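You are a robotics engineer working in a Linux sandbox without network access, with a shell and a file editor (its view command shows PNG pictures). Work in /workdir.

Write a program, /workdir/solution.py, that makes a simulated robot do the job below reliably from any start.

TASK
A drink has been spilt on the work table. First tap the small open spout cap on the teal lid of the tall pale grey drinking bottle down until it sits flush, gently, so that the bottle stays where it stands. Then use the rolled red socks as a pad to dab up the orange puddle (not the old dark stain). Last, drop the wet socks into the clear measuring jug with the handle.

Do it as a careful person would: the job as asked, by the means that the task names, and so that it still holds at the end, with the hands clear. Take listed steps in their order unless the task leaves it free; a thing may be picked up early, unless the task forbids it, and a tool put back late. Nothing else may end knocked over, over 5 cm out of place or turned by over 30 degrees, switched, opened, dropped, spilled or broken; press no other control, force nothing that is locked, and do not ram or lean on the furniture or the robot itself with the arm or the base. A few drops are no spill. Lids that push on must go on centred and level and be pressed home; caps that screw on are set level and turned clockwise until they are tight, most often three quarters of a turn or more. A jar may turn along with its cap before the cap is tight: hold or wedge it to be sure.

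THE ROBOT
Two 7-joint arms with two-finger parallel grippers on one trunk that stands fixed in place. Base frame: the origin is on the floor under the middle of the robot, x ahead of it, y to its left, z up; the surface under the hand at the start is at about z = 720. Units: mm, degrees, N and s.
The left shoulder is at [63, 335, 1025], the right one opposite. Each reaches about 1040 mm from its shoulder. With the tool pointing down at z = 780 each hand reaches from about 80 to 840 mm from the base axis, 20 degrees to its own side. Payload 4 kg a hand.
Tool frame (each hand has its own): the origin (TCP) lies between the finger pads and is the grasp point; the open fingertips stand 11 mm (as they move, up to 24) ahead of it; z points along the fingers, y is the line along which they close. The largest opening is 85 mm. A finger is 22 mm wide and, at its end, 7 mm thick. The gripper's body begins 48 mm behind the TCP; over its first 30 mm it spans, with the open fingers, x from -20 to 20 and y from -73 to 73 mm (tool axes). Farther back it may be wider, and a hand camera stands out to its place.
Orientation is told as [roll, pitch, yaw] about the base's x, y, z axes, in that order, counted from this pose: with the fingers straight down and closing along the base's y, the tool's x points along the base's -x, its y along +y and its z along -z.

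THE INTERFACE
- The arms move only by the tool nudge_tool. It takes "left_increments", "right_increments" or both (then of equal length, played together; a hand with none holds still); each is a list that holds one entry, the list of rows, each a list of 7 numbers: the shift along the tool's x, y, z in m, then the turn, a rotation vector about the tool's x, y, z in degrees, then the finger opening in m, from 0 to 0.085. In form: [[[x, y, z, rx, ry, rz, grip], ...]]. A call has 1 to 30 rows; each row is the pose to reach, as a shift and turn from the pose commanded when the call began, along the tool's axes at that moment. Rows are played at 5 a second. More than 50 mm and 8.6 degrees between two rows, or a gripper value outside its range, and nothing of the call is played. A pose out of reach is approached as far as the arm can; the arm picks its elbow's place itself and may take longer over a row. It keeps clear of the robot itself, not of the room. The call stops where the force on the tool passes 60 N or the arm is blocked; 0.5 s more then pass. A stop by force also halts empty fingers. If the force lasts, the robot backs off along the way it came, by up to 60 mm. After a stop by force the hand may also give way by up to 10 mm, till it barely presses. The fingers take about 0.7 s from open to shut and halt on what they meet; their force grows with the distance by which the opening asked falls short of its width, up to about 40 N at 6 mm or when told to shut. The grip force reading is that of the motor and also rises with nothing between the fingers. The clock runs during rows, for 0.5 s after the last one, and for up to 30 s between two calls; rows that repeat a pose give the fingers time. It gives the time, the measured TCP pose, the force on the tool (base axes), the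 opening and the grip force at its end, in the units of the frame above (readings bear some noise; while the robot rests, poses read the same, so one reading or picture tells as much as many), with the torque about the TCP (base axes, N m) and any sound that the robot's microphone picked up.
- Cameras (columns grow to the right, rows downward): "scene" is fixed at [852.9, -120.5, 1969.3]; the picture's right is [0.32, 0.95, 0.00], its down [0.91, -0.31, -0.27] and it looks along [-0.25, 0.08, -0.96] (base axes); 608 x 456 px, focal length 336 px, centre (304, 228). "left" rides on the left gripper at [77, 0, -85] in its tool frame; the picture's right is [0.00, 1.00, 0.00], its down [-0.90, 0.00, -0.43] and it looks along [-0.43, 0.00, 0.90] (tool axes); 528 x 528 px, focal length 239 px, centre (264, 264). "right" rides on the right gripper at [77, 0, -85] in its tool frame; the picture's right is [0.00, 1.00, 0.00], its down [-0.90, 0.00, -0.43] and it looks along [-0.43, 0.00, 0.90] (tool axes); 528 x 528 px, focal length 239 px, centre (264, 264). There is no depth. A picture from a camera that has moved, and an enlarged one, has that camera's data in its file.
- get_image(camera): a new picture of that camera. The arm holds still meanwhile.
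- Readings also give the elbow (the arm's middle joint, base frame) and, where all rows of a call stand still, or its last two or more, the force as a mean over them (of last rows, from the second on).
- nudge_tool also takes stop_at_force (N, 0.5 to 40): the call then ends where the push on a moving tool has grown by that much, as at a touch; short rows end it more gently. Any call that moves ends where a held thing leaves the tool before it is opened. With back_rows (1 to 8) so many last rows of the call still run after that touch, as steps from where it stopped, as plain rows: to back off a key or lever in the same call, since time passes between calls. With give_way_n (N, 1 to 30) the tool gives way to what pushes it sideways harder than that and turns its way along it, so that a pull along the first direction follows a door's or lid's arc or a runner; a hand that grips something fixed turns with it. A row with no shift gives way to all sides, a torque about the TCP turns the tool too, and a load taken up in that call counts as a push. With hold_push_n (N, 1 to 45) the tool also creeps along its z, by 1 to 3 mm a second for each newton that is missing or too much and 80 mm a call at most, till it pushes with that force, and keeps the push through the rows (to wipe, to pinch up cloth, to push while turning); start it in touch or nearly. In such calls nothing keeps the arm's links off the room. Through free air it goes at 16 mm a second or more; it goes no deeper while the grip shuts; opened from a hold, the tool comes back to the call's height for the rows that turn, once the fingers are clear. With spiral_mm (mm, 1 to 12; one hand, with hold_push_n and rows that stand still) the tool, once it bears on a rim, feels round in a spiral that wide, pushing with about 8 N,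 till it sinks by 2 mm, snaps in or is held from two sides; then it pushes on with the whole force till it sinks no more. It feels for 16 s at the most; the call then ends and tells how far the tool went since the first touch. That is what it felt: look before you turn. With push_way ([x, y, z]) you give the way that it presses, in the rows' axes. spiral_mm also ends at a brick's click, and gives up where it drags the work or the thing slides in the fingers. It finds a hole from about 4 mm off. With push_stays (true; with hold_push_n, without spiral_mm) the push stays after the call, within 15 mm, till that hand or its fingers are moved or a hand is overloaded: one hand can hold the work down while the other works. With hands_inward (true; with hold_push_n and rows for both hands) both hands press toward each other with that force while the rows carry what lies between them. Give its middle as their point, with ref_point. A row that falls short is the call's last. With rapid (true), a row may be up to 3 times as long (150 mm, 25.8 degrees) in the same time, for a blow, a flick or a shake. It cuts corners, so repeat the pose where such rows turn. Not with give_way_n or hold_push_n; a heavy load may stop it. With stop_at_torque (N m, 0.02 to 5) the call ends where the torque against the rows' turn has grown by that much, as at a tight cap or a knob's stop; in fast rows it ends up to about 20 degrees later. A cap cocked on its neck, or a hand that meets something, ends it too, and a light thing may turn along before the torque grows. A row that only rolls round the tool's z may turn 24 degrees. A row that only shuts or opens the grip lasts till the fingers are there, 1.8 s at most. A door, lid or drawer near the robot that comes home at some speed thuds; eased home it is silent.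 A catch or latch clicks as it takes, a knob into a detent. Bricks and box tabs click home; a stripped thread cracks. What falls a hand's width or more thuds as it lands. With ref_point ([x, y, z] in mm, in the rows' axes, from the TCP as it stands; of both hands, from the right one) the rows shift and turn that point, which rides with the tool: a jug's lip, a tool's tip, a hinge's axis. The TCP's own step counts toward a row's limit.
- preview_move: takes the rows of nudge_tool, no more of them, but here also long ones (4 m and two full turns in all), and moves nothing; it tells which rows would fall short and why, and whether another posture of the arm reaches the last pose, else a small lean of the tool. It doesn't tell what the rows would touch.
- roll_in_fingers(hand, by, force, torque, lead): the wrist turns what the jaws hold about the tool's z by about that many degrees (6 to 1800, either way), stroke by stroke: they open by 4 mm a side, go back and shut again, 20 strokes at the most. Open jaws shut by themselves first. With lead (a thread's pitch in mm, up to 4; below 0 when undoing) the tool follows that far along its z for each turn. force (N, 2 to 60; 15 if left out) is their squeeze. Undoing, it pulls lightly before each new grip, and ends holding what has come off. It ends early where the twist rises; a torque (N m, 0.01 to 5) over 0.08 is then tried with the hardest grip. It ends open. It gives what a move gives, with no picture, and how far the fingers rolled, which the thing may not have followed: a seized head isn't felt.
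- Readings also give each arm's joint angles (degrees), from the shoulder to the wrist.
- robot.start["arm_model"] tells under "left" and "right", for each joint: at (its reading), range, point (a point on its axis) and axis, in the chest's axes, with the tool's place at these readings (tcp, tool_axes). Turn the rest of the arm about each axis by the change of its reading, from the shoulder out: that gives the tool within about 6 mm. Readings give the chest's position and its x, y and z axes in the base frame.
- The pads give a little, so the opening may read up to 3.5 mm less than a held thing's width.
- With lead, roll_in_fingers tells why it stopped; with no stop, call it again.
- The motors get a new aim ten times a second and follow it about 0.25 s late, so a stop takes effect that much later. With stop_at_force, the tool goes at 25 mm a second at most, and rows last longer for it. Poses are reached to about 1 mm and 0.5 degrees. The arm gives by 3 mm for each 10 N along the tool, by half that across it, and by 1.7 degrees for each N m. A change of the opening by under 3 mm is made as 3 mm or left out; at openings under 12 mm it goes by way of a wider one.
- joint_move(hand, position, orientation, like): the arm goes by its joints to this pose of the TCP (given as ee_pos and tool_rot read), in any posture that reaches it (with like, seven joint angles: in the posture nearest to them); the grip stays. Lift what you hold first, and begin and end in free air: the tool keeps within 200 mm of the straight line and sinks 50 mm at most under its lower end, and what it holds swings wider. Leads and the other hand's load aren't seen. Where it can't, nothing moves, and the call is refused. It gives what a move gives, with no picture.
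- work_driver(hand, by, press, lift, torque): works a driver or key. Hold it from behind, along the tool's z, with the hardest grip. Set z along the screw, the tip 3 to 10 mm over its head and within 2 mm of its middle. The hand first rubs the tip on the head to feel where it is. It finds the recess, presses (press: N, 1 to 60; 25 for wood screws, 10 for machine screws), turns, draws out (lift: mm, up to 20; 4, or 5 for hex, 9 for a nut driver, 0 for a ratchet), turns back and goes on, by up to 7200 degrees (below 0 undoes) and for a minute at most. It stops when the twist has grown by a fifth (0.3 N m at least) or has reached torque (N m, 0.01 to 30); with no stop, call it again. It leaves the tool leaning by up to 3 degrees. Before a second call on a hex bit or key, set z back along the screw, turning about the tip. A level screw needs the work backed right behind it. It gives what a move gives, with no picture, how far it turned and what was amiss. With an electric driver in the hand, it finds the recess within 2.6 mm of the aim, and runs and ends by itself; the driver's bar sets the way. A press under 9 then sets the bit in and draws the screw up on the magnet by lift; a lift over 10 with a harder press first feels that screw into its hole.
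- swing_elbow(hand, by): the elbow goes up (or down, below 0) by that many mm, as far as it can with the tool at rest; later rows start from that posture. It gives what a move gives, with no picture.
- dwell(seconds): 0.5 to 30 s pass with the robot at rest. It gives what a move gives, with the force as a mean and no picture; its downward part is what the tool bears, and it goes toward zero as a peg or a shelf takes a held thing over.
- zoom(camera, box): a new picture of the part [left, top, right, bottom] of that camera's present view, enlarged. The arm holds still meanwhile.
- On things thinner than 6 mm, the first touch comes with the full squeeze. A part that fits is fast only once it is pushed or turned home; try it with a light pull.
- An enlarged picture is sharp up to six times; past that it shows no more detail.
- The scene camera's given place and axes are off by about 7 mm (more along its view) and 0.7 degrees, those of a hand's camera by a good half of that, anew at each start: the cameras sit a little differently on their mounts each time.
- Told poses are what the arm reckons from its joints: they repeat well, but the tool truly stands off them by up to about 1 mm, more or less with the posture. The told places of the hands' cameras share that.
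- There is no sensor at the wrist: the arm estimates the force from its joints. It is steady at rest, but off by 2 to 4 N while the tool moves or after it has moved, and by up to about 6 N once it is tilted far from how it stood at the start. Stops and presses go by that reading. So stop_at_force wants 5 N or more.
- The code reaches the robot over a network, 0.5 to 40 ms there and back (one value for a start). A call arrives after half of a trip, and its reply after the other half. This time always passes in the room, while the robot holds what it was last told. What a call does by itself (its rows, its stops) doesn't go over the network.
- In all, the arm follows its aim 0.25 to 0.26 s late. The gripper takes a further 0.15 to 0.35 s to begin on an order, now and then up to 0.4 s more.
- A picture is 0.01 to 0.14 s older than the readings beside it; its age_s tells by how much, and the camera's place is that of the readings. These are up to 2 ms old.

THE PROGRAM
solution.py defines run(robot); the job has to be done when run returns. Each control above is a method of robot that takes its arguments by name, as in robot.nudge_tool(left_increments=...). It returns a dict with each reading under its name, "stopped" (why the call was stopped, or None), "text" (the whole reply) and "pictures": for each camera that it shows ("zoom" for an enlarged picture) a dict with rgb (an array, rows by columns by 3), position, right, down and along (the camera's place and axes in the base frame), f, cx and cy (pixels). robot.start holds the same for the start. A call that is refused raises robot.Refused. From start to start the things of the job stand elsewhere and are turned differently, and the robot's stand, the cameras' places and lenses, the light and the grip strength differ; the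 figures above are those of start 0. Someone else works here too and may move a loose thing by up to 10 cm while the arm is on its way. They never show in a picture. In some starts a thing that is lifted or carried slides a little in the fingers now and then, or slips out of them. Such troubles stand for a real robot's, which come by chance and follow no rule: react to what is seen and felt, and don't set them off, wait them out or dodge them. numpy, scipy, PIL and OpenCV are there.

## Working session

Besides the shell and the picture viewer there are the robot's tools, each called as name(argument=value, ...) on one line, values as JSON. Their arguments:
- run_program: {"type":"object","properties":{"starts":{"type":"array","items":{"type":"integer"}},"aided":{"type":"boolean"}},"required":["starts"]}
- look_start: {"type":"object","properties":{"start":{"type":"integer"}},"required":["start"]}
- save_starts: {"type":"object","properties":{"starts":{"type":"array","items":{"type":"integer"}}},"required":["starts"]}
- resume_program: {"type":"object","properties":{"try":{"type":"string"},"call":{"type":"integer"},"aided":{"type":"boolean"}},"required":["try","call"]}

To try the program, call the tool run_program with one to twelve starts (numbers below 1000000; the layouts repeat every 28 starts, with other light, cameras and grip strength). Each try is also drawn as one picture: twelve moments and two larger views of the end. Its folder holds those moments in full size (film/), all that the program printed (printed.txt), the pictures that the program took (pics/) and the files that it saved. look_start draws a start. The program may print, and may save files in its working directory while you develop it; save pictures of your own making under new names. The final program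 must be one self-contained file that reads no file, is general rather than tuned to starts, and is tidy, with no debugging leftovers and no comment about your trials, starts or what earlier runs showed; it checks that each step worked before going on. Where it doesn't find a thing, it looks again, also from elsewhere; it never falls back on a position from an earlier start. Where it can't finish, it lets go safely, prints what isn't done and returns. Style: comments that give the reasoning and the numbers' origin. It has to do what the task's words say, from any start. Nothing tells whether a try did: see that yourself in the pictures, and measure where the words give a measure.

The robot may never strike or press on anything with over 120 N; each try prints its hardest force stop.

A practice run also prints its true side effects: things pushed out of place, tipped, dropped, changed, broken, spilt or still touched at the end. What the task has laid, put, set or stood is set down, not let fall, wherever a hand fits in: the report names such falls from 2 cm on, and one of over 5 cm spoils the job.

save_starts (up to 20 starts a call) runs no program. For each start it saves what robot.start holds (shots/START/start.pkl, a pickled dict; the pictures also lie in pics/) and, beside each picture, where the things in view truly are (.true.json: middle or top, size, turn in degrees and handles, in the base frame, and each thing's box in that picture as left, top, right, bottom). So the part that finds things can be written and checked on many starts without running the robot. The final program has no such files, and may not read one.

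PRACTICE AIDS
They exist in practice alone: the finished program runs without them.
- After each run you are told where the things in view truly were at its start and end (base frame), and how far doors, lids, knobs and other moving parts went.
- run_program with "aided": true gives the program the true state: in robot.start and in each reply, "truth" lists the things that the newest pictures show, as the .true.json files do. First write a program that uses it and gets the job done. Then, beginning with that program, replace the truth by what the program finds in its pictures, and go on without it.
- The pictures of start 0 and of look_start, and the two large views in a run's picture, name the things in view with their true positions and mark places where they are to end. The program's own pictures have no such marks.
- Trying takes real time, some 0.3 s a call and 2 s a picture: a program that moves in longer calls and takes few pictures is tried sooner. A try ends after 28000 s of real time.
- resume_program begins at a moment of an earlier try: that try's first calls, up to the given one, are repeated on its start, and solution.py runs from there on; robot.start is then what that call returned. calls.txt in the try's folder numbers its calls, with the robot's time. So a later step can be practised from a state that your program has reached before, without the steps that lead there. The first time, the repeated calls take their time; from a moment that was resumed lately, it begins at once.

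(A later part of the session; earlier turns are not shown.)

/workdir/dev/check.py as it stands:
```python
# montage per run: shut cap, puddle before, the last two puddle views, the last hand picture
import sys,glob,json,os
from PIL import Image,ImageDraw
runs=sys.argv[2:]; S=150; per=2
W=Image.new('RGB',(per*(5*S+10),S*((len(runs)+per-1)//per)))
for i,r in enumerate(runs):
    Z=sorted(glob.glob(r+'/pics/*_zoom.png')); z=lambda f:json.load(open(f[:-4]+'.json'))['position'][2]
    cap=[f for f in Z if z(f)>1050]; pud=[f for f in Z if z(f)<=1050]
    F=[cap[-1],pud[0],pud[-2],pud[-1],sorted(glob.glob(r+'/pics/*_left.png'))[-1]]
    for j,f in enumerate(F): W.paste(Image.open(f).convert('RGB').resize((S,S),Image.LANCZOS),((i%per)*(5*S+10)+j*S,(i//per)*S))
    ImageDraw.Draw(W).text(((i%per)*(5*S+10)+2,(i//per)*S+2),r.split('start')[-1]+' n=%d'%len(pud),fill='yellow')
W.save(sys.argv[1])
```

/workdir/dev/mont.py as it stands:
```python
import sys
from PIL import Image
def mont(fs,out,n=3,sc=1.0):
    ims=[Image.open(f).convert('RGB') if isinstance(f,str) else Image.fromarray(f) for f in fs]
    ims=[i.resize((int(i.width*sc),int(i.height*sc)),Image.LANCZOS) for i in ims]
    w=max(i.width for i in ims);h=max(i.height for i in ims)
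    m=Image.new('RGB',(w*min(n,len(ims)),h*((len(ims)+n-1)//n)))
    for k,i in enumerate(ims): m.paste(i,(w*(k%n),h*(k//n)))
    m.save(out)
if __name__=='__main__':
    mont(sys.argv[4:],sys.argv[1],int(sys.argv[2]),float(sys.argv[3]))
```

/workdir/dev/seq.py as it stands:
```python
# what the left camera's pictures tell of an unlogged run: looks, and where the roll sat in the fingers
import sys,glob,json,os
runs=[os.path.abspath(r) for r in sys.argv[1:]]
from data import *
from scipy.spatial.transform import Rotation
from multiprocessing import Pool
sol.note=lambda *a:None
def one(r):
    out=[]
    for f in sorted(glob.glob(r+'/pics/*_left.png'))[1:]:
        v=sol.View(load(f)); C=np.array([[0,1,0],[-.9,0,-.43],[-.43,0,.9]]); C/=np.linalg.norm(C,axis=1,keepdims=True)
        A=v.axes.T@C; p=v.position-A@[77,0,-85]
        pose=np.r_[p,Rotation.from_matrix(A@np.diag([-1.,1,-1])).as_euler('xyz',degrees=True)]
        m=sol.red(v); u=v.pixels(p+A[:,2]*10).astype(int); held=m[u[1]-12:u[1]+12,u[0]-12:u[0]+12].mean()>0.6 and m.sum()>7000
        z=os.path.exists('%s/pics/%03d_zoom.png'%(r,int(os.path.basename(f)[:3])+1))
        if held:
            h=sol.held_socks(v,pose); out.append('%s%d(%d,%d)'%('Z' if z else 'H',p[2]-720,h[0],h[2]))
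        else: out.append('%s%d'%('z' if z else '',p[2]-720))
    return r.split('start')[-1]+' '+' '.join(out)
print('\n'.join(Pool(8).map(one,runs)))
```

run_program(starts=[112,113,114,115,116,117,118,119,120,121,122,123])

```text
start 112: the program ran to its end; ended at 132 s after 89 calls; force stops 0; side effects: none; picture: runs/026_start112/film.png
truly, at the start (base frame, mm): spout cap middle [922.0, -240.0, 1012.0], turned to 80.0 degrees (shut 0.0, open 130.0); rolled socks middle [431.0, 74.0, 750.0], turned -58.0 degrees; measuring jug middle [407.0, 257.0, 792.0], turned -18.0 degrees
truly, at the end (base frame, mm): spout cap middle [960.0, -240.0, 991.0], turned to -0.0 degrees (shut 0.0, open 130.0); rolled socks middle [393.0, 262.0, 757.0], turned -5.0 degrees; measuring jug middle [407.0, 257.0, 792.0], turned -18.0 degrees; carry loop middle [926.0, -240.0, 933.0], turned to -0.0 degrees (shut 0.0, open 130.0); lint roller middle [535.0, 470.0, 746.0], turned -86.0 degrees; small scrubbing brush middle [630.0, 250.0, 737.0], turned -10.0 degrees; bottle lid middle [960.0, -240.0, 952.0], turned 90.0 degrees; maroon skirt middle [456.0, -360.0, 724.0], its own corners [[229.0, -184.0, 685.0], [232.0, -336.0, 673.0], [805.0, -615.0, 726.0], [884.0, -401.0, 726.0]], 100% lying open; marker pen middle [640.0, 350.0, 729.0], turned -20.0 degrees; jersey skirt middle [660.0, -371.0, 729.0], its own corners [[467.0, -119.0, 721.0], [639.0, -552.0, 727.0], [782.0, -526.0, 723.0], [878.0, -207.0, 721.0]], 100% lying open; spotted skirt middle [506.0, -250.0, 727.0], its own corners [[307.0, -11.0, 721.0], [265.0, -277.0, 721.0], [730.0, -508.0, 729.0], [815.0, -297.0, 732.0]], 100% lying open; pocket skirt middle [438.0, -265.0, 726.0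], its own corners [[226.0, -40.0, 690.0], [231.0, -293.0, 658.0], [799.0, -452.0, 730.0], [842.0, -233.0, 741.0]], 100% lying open
truly, parts that move: spout cap turns from 0 (shut) to 130 (open) degrees: 80 at the start, -0 to 80 on the way, -0 at the end; carry loop turns from 0 (shut) to 130 (open) degrees: -0 at the start, -0 to -0 on the way, -0 at the end; house key turns from -50 (shut) to 50 (open) degrees: -0 at the start, -0 to -0 on the way, -0 at the end; door key turns from -50 (shut) to 50 (open) degrees: -0 at the start, -0 to -0 on the way, -0 at the end; leather key strap turns from -25 (shut) to 90 (open) degrees: -0.8 at the start, -0.8 to -0.8 on the way, -0.8 at the end; left temple turns from 0 (shut) to 90 (open) degrees: -0 at the start, -0 to -0 on the way, -0 at the end
Done: the cap is shut, the puddle is dabbed up and the socks are in the jug.

start 113: the program ran to its end; ended at 126 s after 84 calls; force stops 0; side effects: none; picture: runs/026_start113/film.png
truly, at the start (base frame, mm): spout cap middle [872.0, -190.0, 1012.0], turned to 80.0 degrees (shut 0.0, open 130.0); rolled socks middle [273.0, 135.0, 750.0], turned -44.0 degrees; measuring jug middle [347.0, 291.0, 792.0], turned 173.0 degrees; pocket skirt middle [388.0, -215.0, 726.0], its own corners [[176.0, 10.0, 690.0], [181.0, -243.0, 658.0], [749.0, -402.0, 730.0], [792.0, -183.0, 741.0]], 100% lying open; spotted skirt middle [456.0, -200.0, 727.0], its own corners [[257.0, 39.0, 721.0], [215.0, -227.0, 721.0], [680.0, -458.0, 729.0], [765.0, -247.0, 732.0]], 100% lying open
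truly, at the end (base frame, mm): spout cap middle [910.0, -190.0, 991.0], turned to -0.0 degrees (shut 0.0, open 130.0); rolled socks middle [362.0, 288.0, 759.0], turned 15.0 degrees; measuring jug middle [347.0, 290.0, 792.0], turned 173.0 degrees; carry loop middle [876.0, -190.0, 933.0], turned to -0.0 degrees (shut 0.0, open 130.0); bottle lid middle [910.0, -190.0, 952.0], turned 90.0 degrees; small scrubbing brush middle [580.0, 300.0, 737.0], turned -10.0 degrees; marker pen middle [590.0, 400.0, 729.0], turned -20.0 degrees; lint roller middle [485.0, 520.0, 746.0], turned -86.0 degrees; jersey skirt middle [610.0, -321.0, 729.0], its own corners [[417.0, -69.0, 721.0], [589.0, -502.0, 727.0], [732.0, -476.0, 723.0], [828.0, -157.0, 721.0]], 100% lying open; floral skirt middle [570.0, -384.0, 723.0], its own corners [[282.0, -152.0, 721.0], [237.0, -359.0, 721.0], [947.0, -627.0, 721.0], [932.0, -294.0, 721.0]], 100% lying open; maroon skirt middle [406.0, -310.0, 724.0], its own corners [[179.0, -134.0, 685.0], [182.0, -286.0, 673.0], [755.0, -565.0, 726.0], [834.0, -351.0, 726.0]], 100% lying open
truly, parts that move: spout cap turns from 0 (shut) to 130 (open) degrees: 80 at the start, -0 to 80 on the way, -0 at the end; carry loop turns from 0 (shut) to 130 (open) degrees: -0 at the start, -0 to -0 on the way, -0 at the end; house key turns from -50 (shut) to 50 (open) degrees: -0 at the start, -0 to -0 on the way, -0 at the end; door key turns from -50 (shut) to 50 (open) degrees: -0 at the start, -0 to -0 on the way, -0 at the end; leather key strap turns from -25 (shut) to 90 (open) degrees: -0.8 at the start, -0.8 to -0.8 on the way, -0.8 at the end; left temple turns from 0 (shut) to 90 (open) degrees: -0 at the start, -0 to -0 on the way, -0 at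 the end
Done: the cap is shut, the puddle is dabbed up and the socks are in the jug.

start 114: the program ran to its end; ended at 122 s after 84 calls; force stops 0; side effects: olive skirt is still touched; picture: runs/026_start114/film.png
truly, at the start (base frame, mm): spout cap middle [872.0, -190.0, 1012.0], turned to 80.0 degrees (shut 0.0, open 130.0); rolled socks middle [354.0, 127.0, 750.0], turned 6.0 degrees; measuring jug middle [353.0, 368.0, 792.0], turned 110.0 degrees
truly, at the end (base frame, mm): spout cap middle [910.0, -190.0, 991.0], turned to -0.0 degrees (shut 0.0, open 130.0); rolled socks middle [358.0, 354.0, 758.0], turned -33.0 degrees; measuring jug middle [353.0, 368.0, 792.0], turned 110.0 degrees; carry loop middle [876.0, -190.0, 933.0], turned to -0.0 degrees (shut 0.0, open 130.0); bottle lid middle [910.0, -190.0, 952.0], turned 90.0 degrees; small scrubbing brush middle [580.0, 300.0, 737.0], turned -10.0 degrees; marker pen middle [590.0, 400.0, 729.0], turned -20.0 degrees; lint roller middle [485.0, 520.0, 746.0], turned -86.0 degrees; jersey skirt middle [610.0, -321.0, 729.0], its own corners [[417.0, -69.0, 721.0], [589.0, -502.0, 727.0], [732.0, -476.0, 723.0], [828.0, -157.0, 721.0]], 100% lying open; floral skirt middle [570.0, -384.0, 723.0], its own corners [[282.0, -152.0, 721.0], [237.0, -359.0, 721.0], [947.0, -627.0, 721.0], [932.0, -294.0, 721.0]], 100% lying open; maroon skirt middle [406.0, -310.0, 724.0], its own corners [[179.0, -134.0, 685.0], [182.0, -286.0, 673.0], [755.0, -565.0, 726.0], [834.0, -351.0, 726.0]], 100% lying open
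truly, parts that move: spout cap turns from 0 (shut) to 130 (open) degrees: 80 at the start, -0 to 80 on the way, -0 at the end; carry loop turns from 0 (shut) to 130 (open) degrees: -0 at the start, -0 to -0 on the way, -0 at the end; house key turns from -50 (shut) to 50 (open) degrees: -0 at the start, -0 to -0 on the way, -0 at the end; door key turns from -50 (shut) to 50 (open) degrees: -0 at the start, -0 to -0 on the way, -0 at the end; leather key strap turns from -25 (shut) to 90 (open) degrees: -0.8 at the start, -0.8 to -0.8 on the way, -0.8 at the end; left temple turns from 0 (shut) to 90 (open) degrees: -0 at the start, -0 to -0 on the way, -0 at the end
Done: the cap is shut, the puddle is dabbed up and the socks are in the jug.

start 115: the program ran to its end; ended at 132 s after 86 calls; force stops 0; side effects: none; picture: runs/026_start115/film.png
truly, at the start (base frame, mm): spout cap middle [872.0, -190.0, 1012.0], turned to 80.0 degrees (shut 0.0, open 130.0); rolled socks middle [370.0, 217.0, 750.0], turned -30.0 degrees; measuring jug middle [325.0, 512.0, 792.0], turned 106.0 degrees
truly, at the end (base frame, mm): spout cap middle [911.0, -190.0, 991.0], turned to -0.0 degrees (shut 0.0, open 130.0); rolled socks middle [329.0, 498.0, 759.0], turned -37.0 degrees; measuring jug middle [325.0, 512.0, 792.0], turned 106.0 degrees; carry loop middle [876.0, -190.0, 933.0], turned to -0.0 degrees (shut 0.0, open 130.0); bottle lid middle [910.0, -190.0, 952.0], turned 90.0 degrees; small scrubbing brush middle [580.0, 300.0, 737.0], turned -10.0 degrees; marker pen middle [590.0, 400.0, 729.0], turned -20.0 degrees; lint roller middle [485.0, 520.0, 746.0], turned -86.0 degrees; jersey skirt middle [610.0, -321.0, 729.0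], its own corners [[417.0, -69.0, 721.0], [589.0, -502.0, 727.0], [732.0, -476.0, 723.0], [828.0, -157.0, 721.0]], 100% lying open; floral skirt middle [571.0, -384.0, 723.0], its own corners [[282.0, -151.0, 721.0], [237.0, -359.0, 721.0], [947.0, -626.0, 721.0], [932.0, -294.0, 721.0]], 100% lying open; maroon skirt middle [406.0, -310.0, 724.0], its own corners [[179.0, -134.0, 685.0], [182.0, -286.0, 673.0], [755.0, -565.0, 726.0], [834.0, -351.0, 726.0]], 100% lying open
truly, parts that move: spout cap turns from 0 (shut) to 130 (open) degrees: 80 at the start, -0 to 80 on the way, -0 at the end; carry loop turns from 0 (shut) to 130 (open) degrees: -0 at the start, -0 to -0 on the way, -0 at the end; house key turns from -50 (shut) to 50 (open) degrees: -0 at the start, -0 to -0 on the way, -0 at the end; door key turns from -50 (shut) to 50 (open) degrees: -0 at the start, -0 to -0 on the way, -0 at the end; leather key strap turns from -25 (shut) to 90 (open) degrees: -0.8 at the start, -0.8 to -0.8 on the way, -0.8 at the end; left temple turns from 0 (shut) to 90 (open) degrees: -0 at the start, -0 to -0 on the way, -0 at the end
Done: the cap is shut, the puddle is dabbed up and the socks are in the jug.

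start 116: the program ran to its end; ended at 131 s after 89 calls; force stops 0; side effects: none; picture: runs/026_start116/film.png
truly, at the start (base frame, mm): spout cap middle [872.0, -140.0, 1012.0], turned to 80.0 degrees (shut 0.0, open 130.0); rolled socks middle [273.0, 147.0, 750.0], turned 61.0 degrees; measuring jug middle [323.0, 395.0, 792.0], turned -2.0 degrees
truly, at the end (base frame, mm): spout cap middle [910.0, -140.0, 991.0], turned to -0.0 degrees (shut 0.0, open 130.0); rolled socks middle [308.0, 396.0, 757.0], turned -17.0 degrees; measuring jug middle [323.0, 395.0, 792.0], turned -2.0 degrees; carry loop middle [876.0, -140.0, 933.0], turned to -0.0 degrees (shut 0.0, open 130.0); small scrubbing brush middle [580.0, 350.0, 737.0], turned -10.0 degrees; bottle lid middle [910.0, -140.0, 952.0], turned 90.0 degrees; floral skirt middle [570.0, -334.0, 723.0], its own corners [[282.0, -102.0, 721.0], [237.0, -309.0, 721.0], [947.0, -577.0, 721.0], [932.0, -244.0, 721.0]], 100% lying open; marker pen middle [590.0, 450.0, 729.0], turned -20.0 degrees; maroon skirt middle [406.0, -260.0, 724.0], its own corners [[179.0, -84.0, 685.0], [182.0, -236.0, 673.0], [755.0, -515.0, 726.0], [834.0, -301.0, 726.0]], 100% lying open; jersey skirt middle [610.0, -271.0, 729.0], its own corners [[417.0, -19.0, 721.0], [589.0, -452.0, 727.0], [732.0, -426.0, 723.0], [828.0, -107.0, 721.0]], 100% lying open
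truly, parts that move: spout cap turns from 0 (shut) to 130 (open) degrees: 80 at the start, -0 to 80 on the way, -0 at the end; carry loop turns from 0 (shut) to 130 (open) degrees: -0 at the start, -0 to -0 on the way, -0 at the end; house key turns from -50 (shut) to 50 (open) degrees: -0 at the start, -0 to -0 on the way, -0 at the end; door key turns from -50 (shut) to 50 (open) degrees: -0 at the start, -0 to -0 on the way, -0 at the end; leather key strap turns from -25 (shut) to 90 (open) degrees: -0.8 at the start, -0.8 to -0.8 on the way, -0.8 at the end; left temple turns from 0 (shut) to 90 (open) degrees: -0 at the start, -0 to -0 on the way, -0 at the end
Done: the cap is shut, the puddle is dabbed up and the socks are in the jug.

start 117: the program ran to its end; ended at 127 s after 85 calls; force stops 0; side effects: none; picture: runs/026_start117/film.png
truly, at the start (base frame, mm): spout cap middle [872.0, -140.0, 1012.0], turned to 80.0 degrees (shut 0.0, open 130.0); rolled socks middle [307.0, 162.0, 750.0], turned -63.0 degrees; measuring jug middle [269.0, 361.0, 792.0], turned -105.0 degrees
truly, at the end (base frame, mm): spout cap middle [911.0, -140.0, 991.0], turned to -0.0 degrees (shut 0.0, open 130.0); rolled socks middle [273.0, 375.0, 755.0], turned -27.0 degrees; measuring jug middle [269.0, 361.0, 792.0], turned -105.0 degrees; carry loop middle [876.0, -140.0, 933.0], turned to -0.0 degrees (shut 0.0, open 130.0); small scrubbing brush middle [580.0, 350.0, 737.0], turned -10.0 degrees; bottle lid middle [910.0, -140.0, 952.0], turned 90.0 degrees; floral skirt middle [571.0, -334.0, 723.0], its own corners [[282.0, -101.0, 721.0], [237.0, -309.0, 721.0], [947.0, -576.0, 721.0], [932.0, -244.0, 721.0]], 100%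 lying open; marker pen middle [590.0, 450.0, 729.0], turned -20.0 degrees; maroon skirt middle [406.0, -260.0, 724.0], its own corners [[179.0, -84.0, 685.0], [182.0, -236.0, 673.0], [755.0, -515.0, 726.0], [834.0, -301.0, 726.0]], 100% lying open; jersey skirt middle [610.0, -271.0, 729.0], its own corners [[417.0, -19.0, 721.0], [589.0, -452.0, 727.0], [732.0, -426.0, 723.0], [828.0, -107.0, 721.0]], 100% lying open
truly, parts that move: spout cap turns from 0 (shut) to 130 (open) degrees: 80 at the start, -0 to 80 on the way, -0 at the end; carry loop turns from 0 (shut) to 130 (open) degrees: -0 at the start, -0 to -0 on the way, -0 at the end; house key turns from -50 (shut) to 50 (open) degrees: -0 at the start, -0 to -0 on the way, -0 at the end; door key turns from -50 (shut) to 50 (open) degrees: -0 at the start, -0 to -0 on the way, -0 at the end; leather key strap turns from -25 (shut) to 90 (open) degrees: -0.8 at the start, -0.8 to -0.8 on the way, -0.8 at the end; left temple turns from 0 (shut) to 90 (open) degrees: -0 at the start, -0 to -0 on the way, -0 at the end
Done: the cap is shut, the puddle is dabbed up and the socks are in the jug.

start 118: the program ran to its end; ended at 133 s after 86 calls; force stops 0; side effects: olive skirt is still touched; picture: runs/026_start118/film.png
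truly, at the start (base frame, mm): spout cap middle [872.0, -190.0, 1012.0], turned to 80.0 degrees (shut 0.0, open 130.0); rolled socks middle [319.0, 88.0, 750.0], turned 166.0 degrees; measuring jug middle [280.0, 486.0, 792.0], turned -73.0 degrees; pocket skirt middle [388.0, -215.0, 726.0], its own corners [[176.0, 10.0, 690.0], [181.0, -243.0, 658.0], [749.0, -402.0, 730.0], [792.0, -183.0, 741.0]], 100% lying open
truly, at the end (base frame, mm): spout cap middle [910.0, -190.0, 991.0], turned to -0.0 degrees (shut 0.0, open 130.0); rolled socks middle [276.0, 501.0, 757.0], turned 142.0 degrees; measuring jug middle [280.0, 486.0, 792.0], turned -73.0 degrees; carry loop middle [876.0, -190.0, 933.0], turned to -0.0 degrees (shut 0.0, open 130.0); bottle lid middle [910.0, -190.0, 952.0], turned 90.0 degrees; small scrubbing brush middle [580.0, 300.0, 737.0], turned -10.0 degrees; marker pen middle [590.0, 400.0, 729.0], turned -20.0 degrees; lint roller middle [485.0, 520.0, 746.0], turned -86.0 degrees; jersey skirt middle [610.0, -321.0, 729.0], its own corners [[417.0, -69.0, 721.0], [589.0, -502.0, 727.0], [732.0, -476.0, 723.0], [828.0, -157.0, 721.0]], 100% lying open; floral skirt middle [570.0, -384.0, 723.0], its own corners [[282.0, -152.0, 721.0], [237.0, -359.0, 721.0], [947.0, -627.0, 721.0], [932.0, -294.0, 721.0]], 100% lying open; maroon skirt middle [406.0, -310.0, 724.0], its own corners [[179.0, -134.0, 685.0], [182.0, -286.0, 673.0], [755.0, -565.0, 726.0], [834.0, -351.0, 726.0]], 100% lying open
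truly, parts that move: spout cap turns from 0 (shut) to 130 (open) degrees: 80 at the start, -0 to 80 on the way, -0 at the end; carry loop turns from 0 (shut) to 130 (open) degrees: -0 at the start, -0 to -0 on the way, -0 at the end; house key turns from -50 (shut) to 50 (open) degrees: -0 at the start, -0 to -0 on the way, -0 at the end; door key turns from -50 (shut) to 50 (open) degrees: -0 at the start, -0 to -0 on the way, -0 at the end; leather key strap turns from -25 (shut) to 90 (open) degrees: -0.8 at the start, -0.8 to -0.8 on the way, -0.8 at the end; left temple turns from 0 (shut) to 90 (open) degrees: -0 at the start, -0 to -0 on the way, -0 at the end
Done: the cap is shut, the puddle is dabbed up and the socks are in the jug.

start 119: the program ran to its end; ended at 122 s after 85 calls; force stops 0; side effects: none; picture: runs/026_start119/film.png
truly, at the start (base frame, mm): spout cap middle [922.0, -190.0, 1012.0], turned to 80.0 degrees (shut 0.0, open 130.0); rolled socks middle [323.0, 123.0, 750.0], turned 30.0 degrees; measuring jug middle [357.0, 324.0, 792.0], turned 144.0 degrees
truly, at the end (base frame, mm): spout cap middle [960.0, -190.0, 991.0], turned to -0.0 degrees (shut 0.0, open 130.0); rolled socks middle [370.0, 315.0, 756.0], turned 0.0 degrees; measuring jug middle [357.0, 324.0, 792.0], turned 144.0 degrees; carry loop middle [926.0, -190.0, 933.0], turned to -0.0 degrees (shut 0.0, open 130.0); small scrubbing brush middle [630.0, 300.0, 737.0], turned -10.0 degrees; lint roller middle [535.0, 520.0, 746.0], turned -86.0 degrees; maroon skirt middle [456.0, -310.0, 724.0], its own corners [[229.0, -134.0, 685.0], [232.0, -286.0, 673.0], [805.0, -565.0, 726.0], [884.0, -351.0, 726.0]], 100% lying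 open; bottle lid middle [960.0, -190.0, 952.0], turned 90.0 degrees; jersey skirt middle [660.0, -321.0, 729.0], its own corners [[467.0, -69.0, 721.0], [639.0, -502.0, 727.0], [782.0, -476.0, 723.0], [878.0, -157.0, 721.0]], 100% lying open; marker pen middle [640.0, 400.0, 729.0], turned -20.0 degrees; floral skirt middle [620.0, -384.0, 723.0], its own corners [[332.0, -152.0, 721.0], [287.0, -359.0, 721.0], [997.0, -627.0, 721.0], [982.0, -294.0, 721.0]], 100% lying open
truly, parts that move: spout cap turns from 0 (shut) to 130 (open) degrees: 80 at the start, -0 to 80 on the way, -0 at the end; carry loop turns from 0 (shut) to 130 (open) degrees: -0 at the start, -0 to -0 on the way, -0 at the end; house key turns from -50 (shut) to 50 (open) degrees: -0 at the start, -0 to -0 on the way, -0 at the end; door key turns from -50 (shut) to 50 (open) degrees: -0 at the start, -0 to -0 on the way, -0 at the end; leather key strap turns from -25 (shut) to 90 (open) degrees: -0.8 at the start, -0.8 to -0.8 on the way, -0.8 at the end; left temple turns from 0 (shut) to 90 (open) degrees: -0 at the start, -0 to -0 on the way, -0 at the end
Done: the cap is shut, the puddle is dabbed up and the socks are in the jug.

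start 120: the program ran to its end; ended at 128 s after 88 calls; force stops 0; side effects: none; picture: runs/026_start120/film.png
truly, at the start (base frame, mm): spout cap middle [922.0, -190.0, 1012.0], turned to 80.0 degrees (shut 0.0, open 130.0); rolled socks middle [349.0, 182.0, 750.0], turned 150.0 degrees; measuring jug middle [344.0, 334.0, 792.0], turned -163.0 degrees; pocket skirt middle [438.0, -215.0, 726.0], its own corners [[226.0, 10.0, 690.0], [231.0, -243.0, 658.0], [799.0, -402.0, 730.0], [842.0, -183.0, 741.0]], 100% lying open; spotted skirt middle [506.0, -200.0, 727.0], its own corners [[307.0, 39.0, 721.0], [265.0, -227.0, 721.0], [730.0, -458.0, 729.0], [815.0, -247.0, 732.0]], 100% lying open
truly, at the end (base frame, mm): spout cap middle [960.0, -190.0, 991.0], turned to -0.0 degrees (shut 0.0, open 130.0); rolled socks middle [358.0, 338.0, 757.0], turned 142.0 degrees; measuring jug middle [344.0, 334.0, 792.0], turned -163.0 degrees; carry loop middle [926.0, -190.0, 933.0], turned to -0.0 degrees (shut 0.0, open 130.0); small scrubbing brush middle [630.0, 300.0, 737.0], turned -10.0 degrees; maroon skirt middle [456.0, -310.0, 724.0], its own corners [[229.0, -134.0, 685.0], [232.0, -286.0, 673.0], [805.0, -565.0, 726.0], [884.0, -351.0, 726.0]], 100% lying open; lint roller middle [535.0, 520.0, 746.0], turned -86.0 degrees; bottle lid middle [960.0, -190.0, 952.0], turned 90.0 degrees; jersey skirt middle [660.0, -321.0, 729.0], its own corners [[467.0, -69.0, 721.0], [639.0, -502.0, 727.0], [782.0, -476.0, 723.0], [878.0, -157.0, 721.0]], 100% lying open; marker pen middle [640.0, 400.0, 729.0], turned -20.0 degrees; floral skirt middle [620.0, -384.0, 723.0], its own corners [[332.0, -152.0, 721.0], [287.0, -359.0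, 721.0], [997.0, -627.0, 721.0], [982.0, -294.0, 721.0]], 100% lying open
truly, parts that move: spout cap turns from 0 (shut) to 130 (open) degrees: 80 at the start, -0 to 80 on the way, -0 at the end; carry loop turns from 0 (shut) to 130 (open) degrees: -0 at the start, -0 to -0 on the way, -0 at the end; house key turns from -50 (shut) to 50 (open) degrees: -0 at the start, -0 to -0 on the way, -0 at the end; door key turns from -50 (shut) to 50 (open) degrees: -0 at the start, -0 to -0 on the way, -0 at the end; leather key strap turns from -25 (shut) to 90 (open) degrees: -0.8 at the start, -0.8 to -0.8 on the way, -0.8 at the end; left temple turns from 0 (shut) to 90 (open) degrees: -0 at the start, -0 to -0 on the way, -0 at the end
Done: the cap is shut, the puddle is dabbed up and the socks are in the jug.

start 121: the program ran to its end; ended at 149 s after 97 calls; force stops 0; side effects: none; picture: runs/026_start121/film.png
truly, at the start (base frame, mm): spout cap middle [872.0, -140.0, 1012.0], turned to 80.0 degrees (shut 0.0, open 130.0); rolled socks middle [451.0, 314.0, 750.0], turned 11.0 degrees; measuring jug middle [302.0, 507.0, 792.0], turned 100.0 degrees; pocket skirt middle [388.0, -165.0, 726.0], its own corners [[176.0, 60.0, 690.0], [181.0, -193.0, 658.0], [749.0, -352.0, 730.0], [792.0, -133.0, 741.0]], 100% lying open; spotted skirt middle [456.0, -150.0, 727.0], its own corners [[257.0, 89.0, 721.0], [216.0, -177.0, 721.0], [680.0, -408.0, 729.0], [765.0, -197.0, 732.0]], 100% lying open
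truly, at the end (base frame, mm): spout cap middle [910.0, -140.0, 991.0], turned to -0.0 degrees (shut 0.0, open 130.0); rolled socks middle [304.0, 493.0, 760.0], turned -21.0 degrees; measuring jug middle [302.0, 507.0, 792.0], turned 100.0 degrees; carry loop middle [876.0, -140.0, 933.0], turned to -0.0 degrees (shut 0.0, open 130.0); small scrubbing brush middle [580.0, 350.0, 737.0], turned -10.0 degrees; bottle lid middle [910.0, -140.0, 952.0], turned 90.0 degrees; floral skirt middle [570.0, -334.0, 723.0], its own corners [[282.0, -102.0, 721.0], [237.0, -309.0, 721.0], [947.0, -577.0, 721.0], [932.0, -244.0, 721.0]], 100% lying open; marker pen middle [590.0, 450.0, 729.0], turned -20.0 degrees; maroon skirt middle [406.0, -260.0, 724.0], its own corners [[179.0, -84.0, 685.0], [182.0, -236.0, 673.0], [755.0, -515.0, 726.0], [834.0, -301.0, 726.0]], 100% lying open
truly, parts that move: spout cap turns from 0 (shut) to 130 (open) degrees: 80 at the start, -0 to 80 on the way, -0 at the end; carry loop turns from 0 (shut) to 130 (open) degrees: -0 at the start, -0 to -0 on the way, -0 at the end; house key turns from -50 (shut) to 50 (open) degrees: -0 at the start, -0 to -0 on the way, -0 at the end; door key turns from -50 (shut) to 50 (open) degrees: -0 at the start, -0 to -0 on the way, -0 at the end; leather key strap turns from -25 (shut) to 90 (open) degrees: -0.8 at the start, -0.8 to -0.8 on the way, -0.8 at the end; left temple turns from 0 (shut) to 90 (open) degrees: -0 at the start, -0 to -0 on the way, -0 at the end
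Done: the cap is shut, the puddle is dabbed up and the socks are in the jug.

start 122: the program ran to its end; ended at 121 s after 80 calls; force stops 0; side effects: none; picture: runs/026_start122/film.png
truly, at the start (base frame, mm): spout cap middle [922.0, -190.0, 1012.0], turned to 80.0 degrees (shut 0.0, open 130.0); rolled socks middle [422.0, 168.0, 750.0], turned 17.0 degrees; measuring jug middle [355.0, 452.0, 792.0], turned 46.0 degrees
truly, at the end (base frame, mm): spout cap middle [960.0, -190.0, 991.0], turned to -0.0 degrees (shut 0.0, open 130.0); rolled socks middle [345.0, 442.0, 756.0], turned -12.0 degrees; measuring jug middle [355.0, 452.0, 792.0], turned 46.0 degrees; carry loop middle [926.0, -190.0, 933.0], turned to -0.0 degrees (shut 0.0, open 130.0); small scrubbing brush middle [630.0, 300.0, 737.0], turned -10.0 degrees; lint roller middle [535.0, 520.0, 746.0], turned -86.0 degrees; maroon skirt middle [456.0, -310.0, 724.0], its own corners [[229.0, -134.0, 685.0], [232.0, -286.0, 673.0], [805.0, -565.0, 726.0], [884.0, -351.0, 726.0]], 100% lying open; bottle lid middle [960.0, -190.0, 952.0], turned 90.0 degrees; jersey skirt middle [660.0, -321.0, 729.0], its own corners [[467.0, -69.0, 721.0], [639.0, -502.0, 727.0], [782.0, -476.0, 723.0], [878.0, -157.0, 721.0]], 100% lying open; marker pen middle [640.0, 400.0, 729.0], turned -20.0 degrees; floral skirt middle [620.0, -384.0, 723.0], its own corners [[332.0, -152.0, 721.0], [287.0, -359.0, 721.0], [997.0, -627.0, 721.0], [982.0, -294.0, 721.0]], 100% lying open
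truly, parts that move: spout cap turns from 0 (shut) to 130 (open) degrees: 80 at the start, -0 to 80 on the way, -0 at the end; carry loop turns from 0 (shut) to 130 (open) degrees: -0 at the start, -0 to -0 on the way, -0 at the end; house key turns from -50 (shut) to 50 (open) degrees: -0 at the start, -0 to -0 on the way, -0 at the end; door key turns from -50 (shut) to 50 (open) degrees: -0 at the start, -0 to -0 on the way, -0 at the end; leather key strap turns from -25 (shut) to 90 (open) degrees: -0.8 at the start, -0.8 to -0.8 on the way, -0.8 at the end; left temple turns from 0 (shut) to 90 (open) degrees: -0 at the start, -0 to -0 on the way, -0 at the end
Done: the cap is shut, the puddle is dabbed up and the socks are in the jug.

start 123: the program ran to its end; ended at 128 s after 88 calls; force stops 0; side effects: none; picture: runs/026_start123/film.png
truly, at the start (base frame, mm): spout cap middle [872.0, -190.0, 1012.0], turned to 80.0 degrees (shut 0.0, open 130.0); rolled socks middle [363.0, 174.0, 750.0], turned -72.0 degrees; measuring jug middle [343.0, 461.0, 792.0], turned -6.0 degrees
truly, at the end (base frame, mm): spout cap middle [910.0, -190.0, 991.0], turned to -0.0 degrees (shut 0.0, open 130.0); rolled socks middle [327.0, 462.0, 756.0], turned -38.0 degrees; measuring jug middle [343.0, 461.0, 792.0], turned -5.0 degrees; carry loop middle [876.0, -190.0, 933.0], turned to -0.0 degrees (shut 0.0, open 130.0); bottle lid middle [910.0, -190.0, 952.0], turned 90.0 degrees; small scrubbing brush middle [580.0, 300.0, 737.0], turned -10.0 degrees; marker pen middle [590.0, 400.0, 729.0], turned -20.0 degrees; lint roller middle [485.0, 520.0, 746.0], turned -86.0 degrees; jersey skirt middle [610.0, -321.0, 729.0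], its own corners [[417.0, -69.0, 721.0], [589.0, -502.0, 727.0], [732.0, -476.0, 723.0], [828.0, -157.0, 721.0]], 100% lying open; floral skirt middle [570.0, -384.0, 723.0], its own corners [[282.0, -152.0, 721.0], [237.0, -359.0, 721.0], [947.0, -627.0, 721.0], [932.0, -294.0, 721.0]], 100% lying open; maroon skirt middle [406.0, -310.0, 724.0], its own corners [[179.0, -134.0, 685.0], [182.0, -286.0, 673.0], [755.0, -565.0, 726.0], [834.0, -351.0, 726.0]], 100% lying open
truly, parts that move: spout cap turns from 0 (shut) to 130 (open) degrees: 80 at the start, -0 to 80 on the way, -0 at the end; carry loop turns from 0 (shut) to 130 (open) degrees: -0 at the start, -0 to -0 on the way, -0 at the end; house key turns from -50 (shut) to 50 (open) degrees: -0 at the start, -0 to -0 on the way, -0 at the end; door key turns from -50 (shut) to 50 (open) degrees: -0 at the start, -0 to -0 on the way, -0 at the end; leather key strap turns from -25 (shut) to 90 (open) degrees: -0.8 at the start, -0.8 to -0.8 on the way, -0.8 at the end; left temple turns from 0 (shut) to 90 (open) degrees: -0 at the start, -0 to -0 on the way, -0 at the end
Done: the cap is shut, the puddle is dabbed up and the socks are in the jug.
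```

```bash
cd /workdir && python3 dev/check.py pics/check026.png runs/026_*; cd dev; python3 seq.py ../runs/026_*; cd ..; ls runs | tr '\n' ' ' | cut -c1-2500
```

```text
112 429 289 289 199 97 199 H97(0,68) Z99(2,13) Z99(2,12) Z149(2,12) H228(2,14) H144(1,13) 229
113 428 289 289 199 H98(0,0) Z98(2,9) Z98(1,10) Z148(1,10) H227(1,11) H142(1,11) 228
114 429 289 289 199 H96(0,68) Z99(0,12) Z98(0,11) Z148(0,12) H228(0,13) H142(0,14) 228
115 429 289 289 429 199 H96(0,0) Z99(0,13) Z98(0,13) Z148(0,16) H227(-1,16) H143(-1,16) 227
116 430 288 288 199 H98(-1,67) Z98(-1,5) Z99(-1,6) Z148(-1,6) H228(-1,6) H144(-2,9) 228
117 429 289 288 200 H99(0,0) Z99(2,2) Z97(-1,0) Z147(-1,1) H226(-2,1) H141(-2,1) 226
118 428 290 290 430 199 H99(1,62) Z98(0,4) Z99(0,4) Z149(0,3) H229(0,3) H144(1,1) 229
119 429 290 290 200 96 200 H96(0,0) Z99(-1,12) Z97(-1,12) Z147(-2,16) H227(-2,16) H141(-2,14) 227
120 429 289 289 199 H98(0,65) Z98(0,10) 229 199 H98(0,64) Z99(0,9) Z98(0,9) Z149(0,10) H229(0,10) H144(0,10) 228
121 429 289 289 429 199 H99(0,62) Z99(-1,4) Z97(-2,-2) Z97(-3,-1) Z147(-2,-1) H227(-3,0) H142(-3,0) 227
122 429 289 289 198 H96(0,0) Z98(-2,8) Z97(-3,9) Z148(-3,12) H227(0,2) H142(1,-1) 227
123 429 288 288 428 199 96 198 199 H96(-3,69) Z99(-4,12) Z98(-4,13) Z148(-3,13) H227(-4,13) H143(-4,15) 227
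003_start0 004_start0 005_start0 006_start0 007_start0 008_start0 011_start0 011_start12 011_start18 012_start1 012_start2 012_start3 012_start4 012_start5 012_start6 012_start7 012_start8 012_start9 013_start1 014_start1 015_start1 016_start1 017_start1 018_start1 018_start2 018_start29 019_start10 019_start11 019_start13 019_start14 019_start15 019_start16 019_start21 019_start22 019_start3 019_start5 020_start14 020_start17 020_start19 020_start20 020_start23 020_start24 020_start25 020_start26 020_start27 021_start20 021_start27 021_start4 021_start9 022_start100 022_start101 022_start102 022_start103 022_start104 022_start105 022_start106 022_start107 022_start108 022_start109 022_start110 022_start111 023_start105 024_start105 024_start108 024_start111 024_start12 025_start12 026_start112 026_start113 026_start114 026_start115 026_start116 026_start117 026_start118 026_start119 026_start120 026_start121 026_start122 026_start123 
```

View /workdir/pics/check026.png

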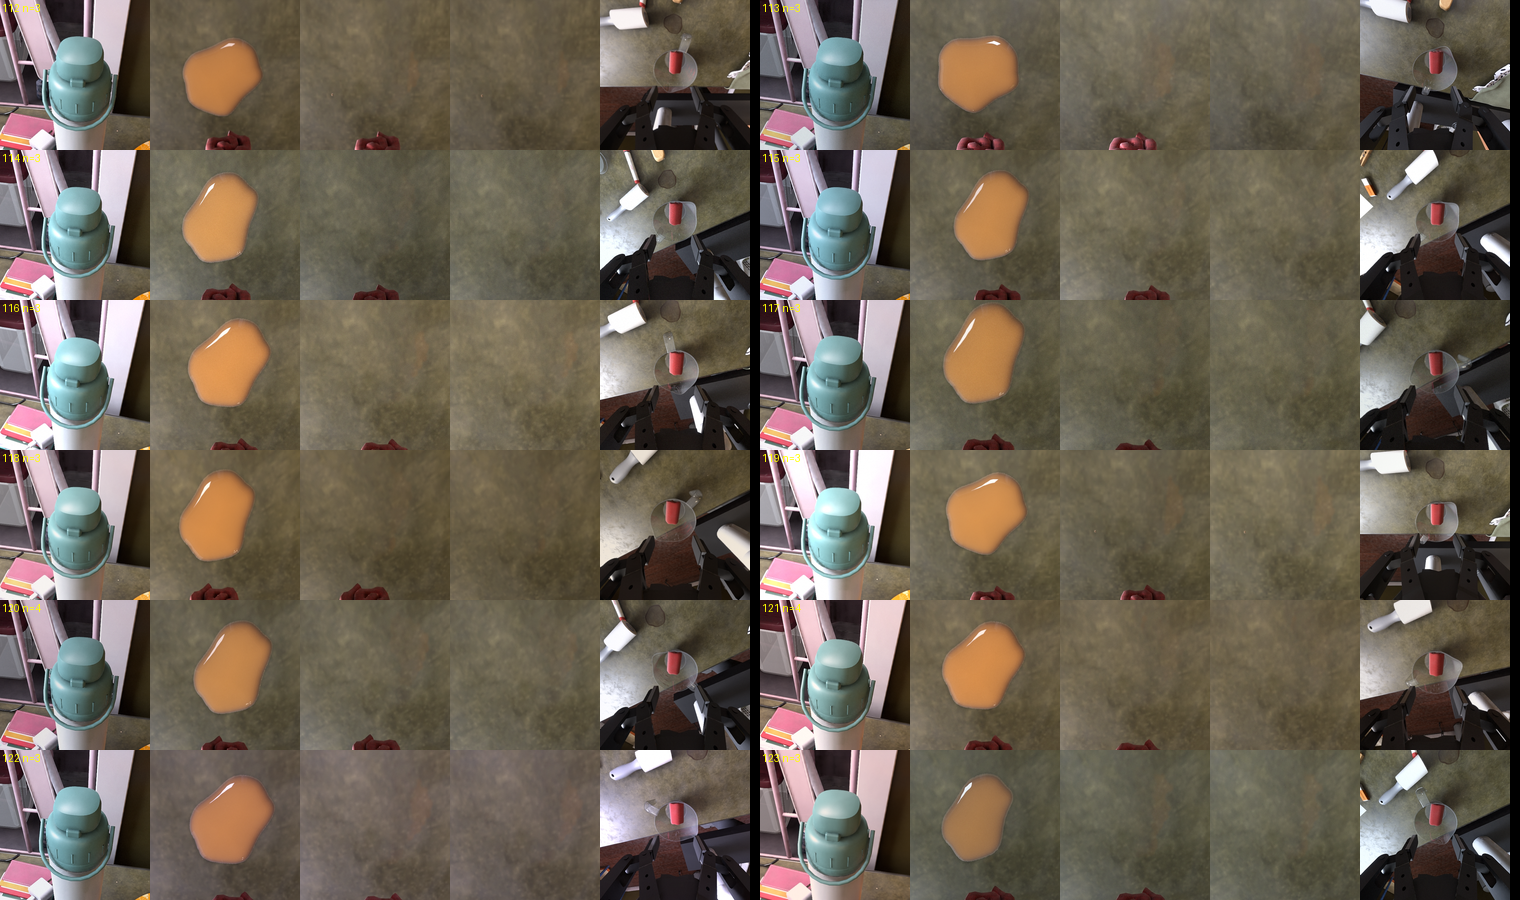

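View /workdir/runs/026_start118/film.png

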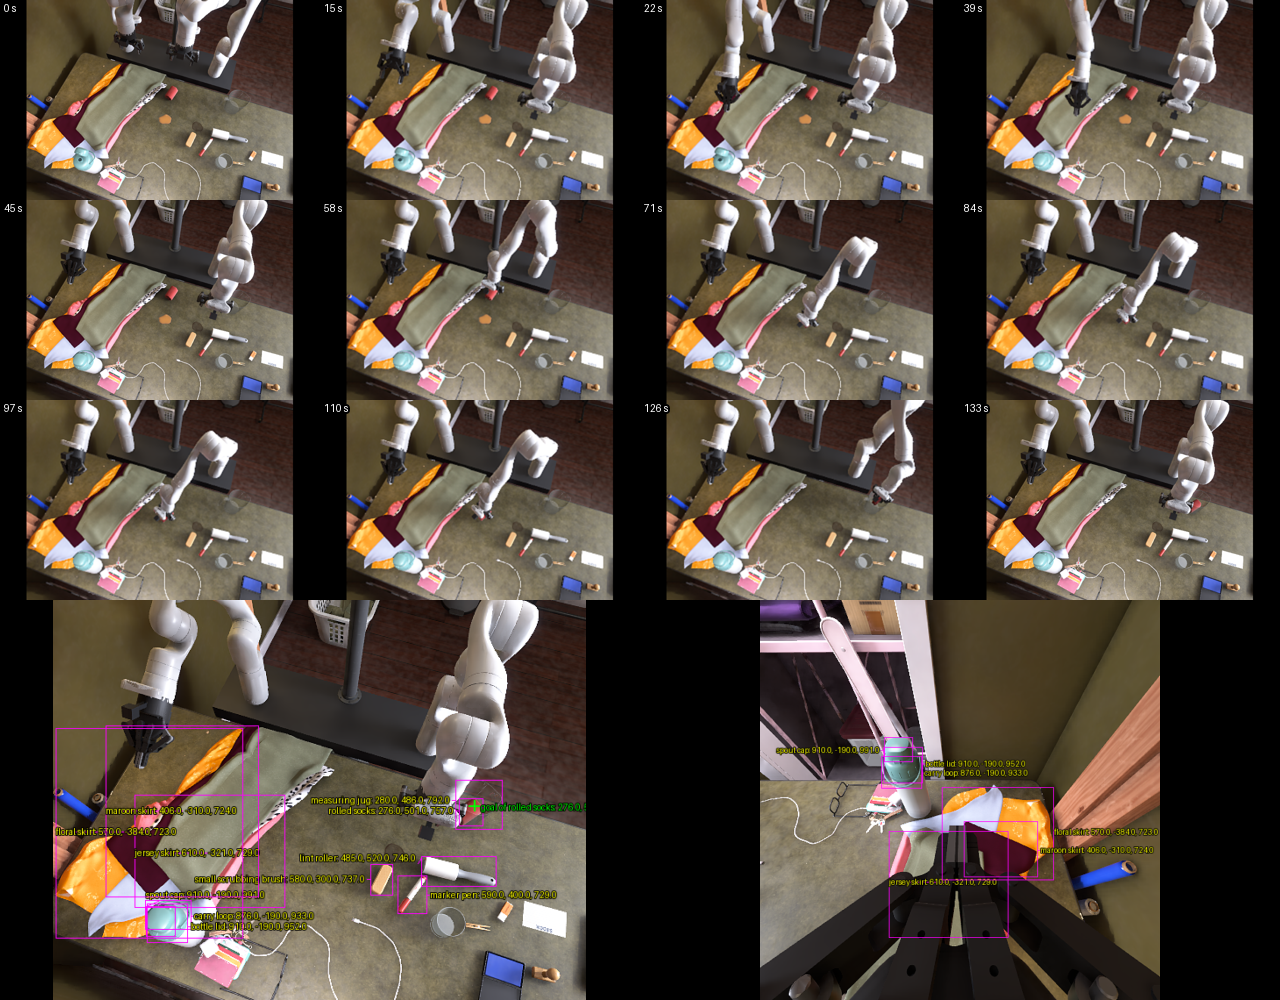

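```bash
cd /workdir && sed -n 38,56p runs/026_start120/calls.txt | tr '\n' ';'; P=runs/026_start120/pics; L=($(ls $P/*_left.png)); Z=($(ls $P/*_zoom.png | tail -4)); python3 dev/mont.py pics/m.png 4 0.6 ${L[6]} ${Z[0]} ${L[7]} ${Z[1]}
```

```text
38 60.1 s nudge_tool;39 62.0 s nudge_tool;40 62.0 s get_image;41 62.0 s zoom;42 63.6 s nudge_tool;43 66.1 s nudge_tool;44 68.0 s nudge_tool;45 69.1 s nudge_tool;46 70.0 s nudge_tool;47 72.4 s nudge_tool;48 74.3 s nudge_tool;49 75.4 s nudge_tool;50 76.3 s nudge_tool;51 78.7 s nudge_tool;52 80.6 s nudge_tool;53 82.9 s nudge_tool;54 84.2 s nudge_tool;55 84.2 s get_image;56 85.3 s nudge_tool;
```

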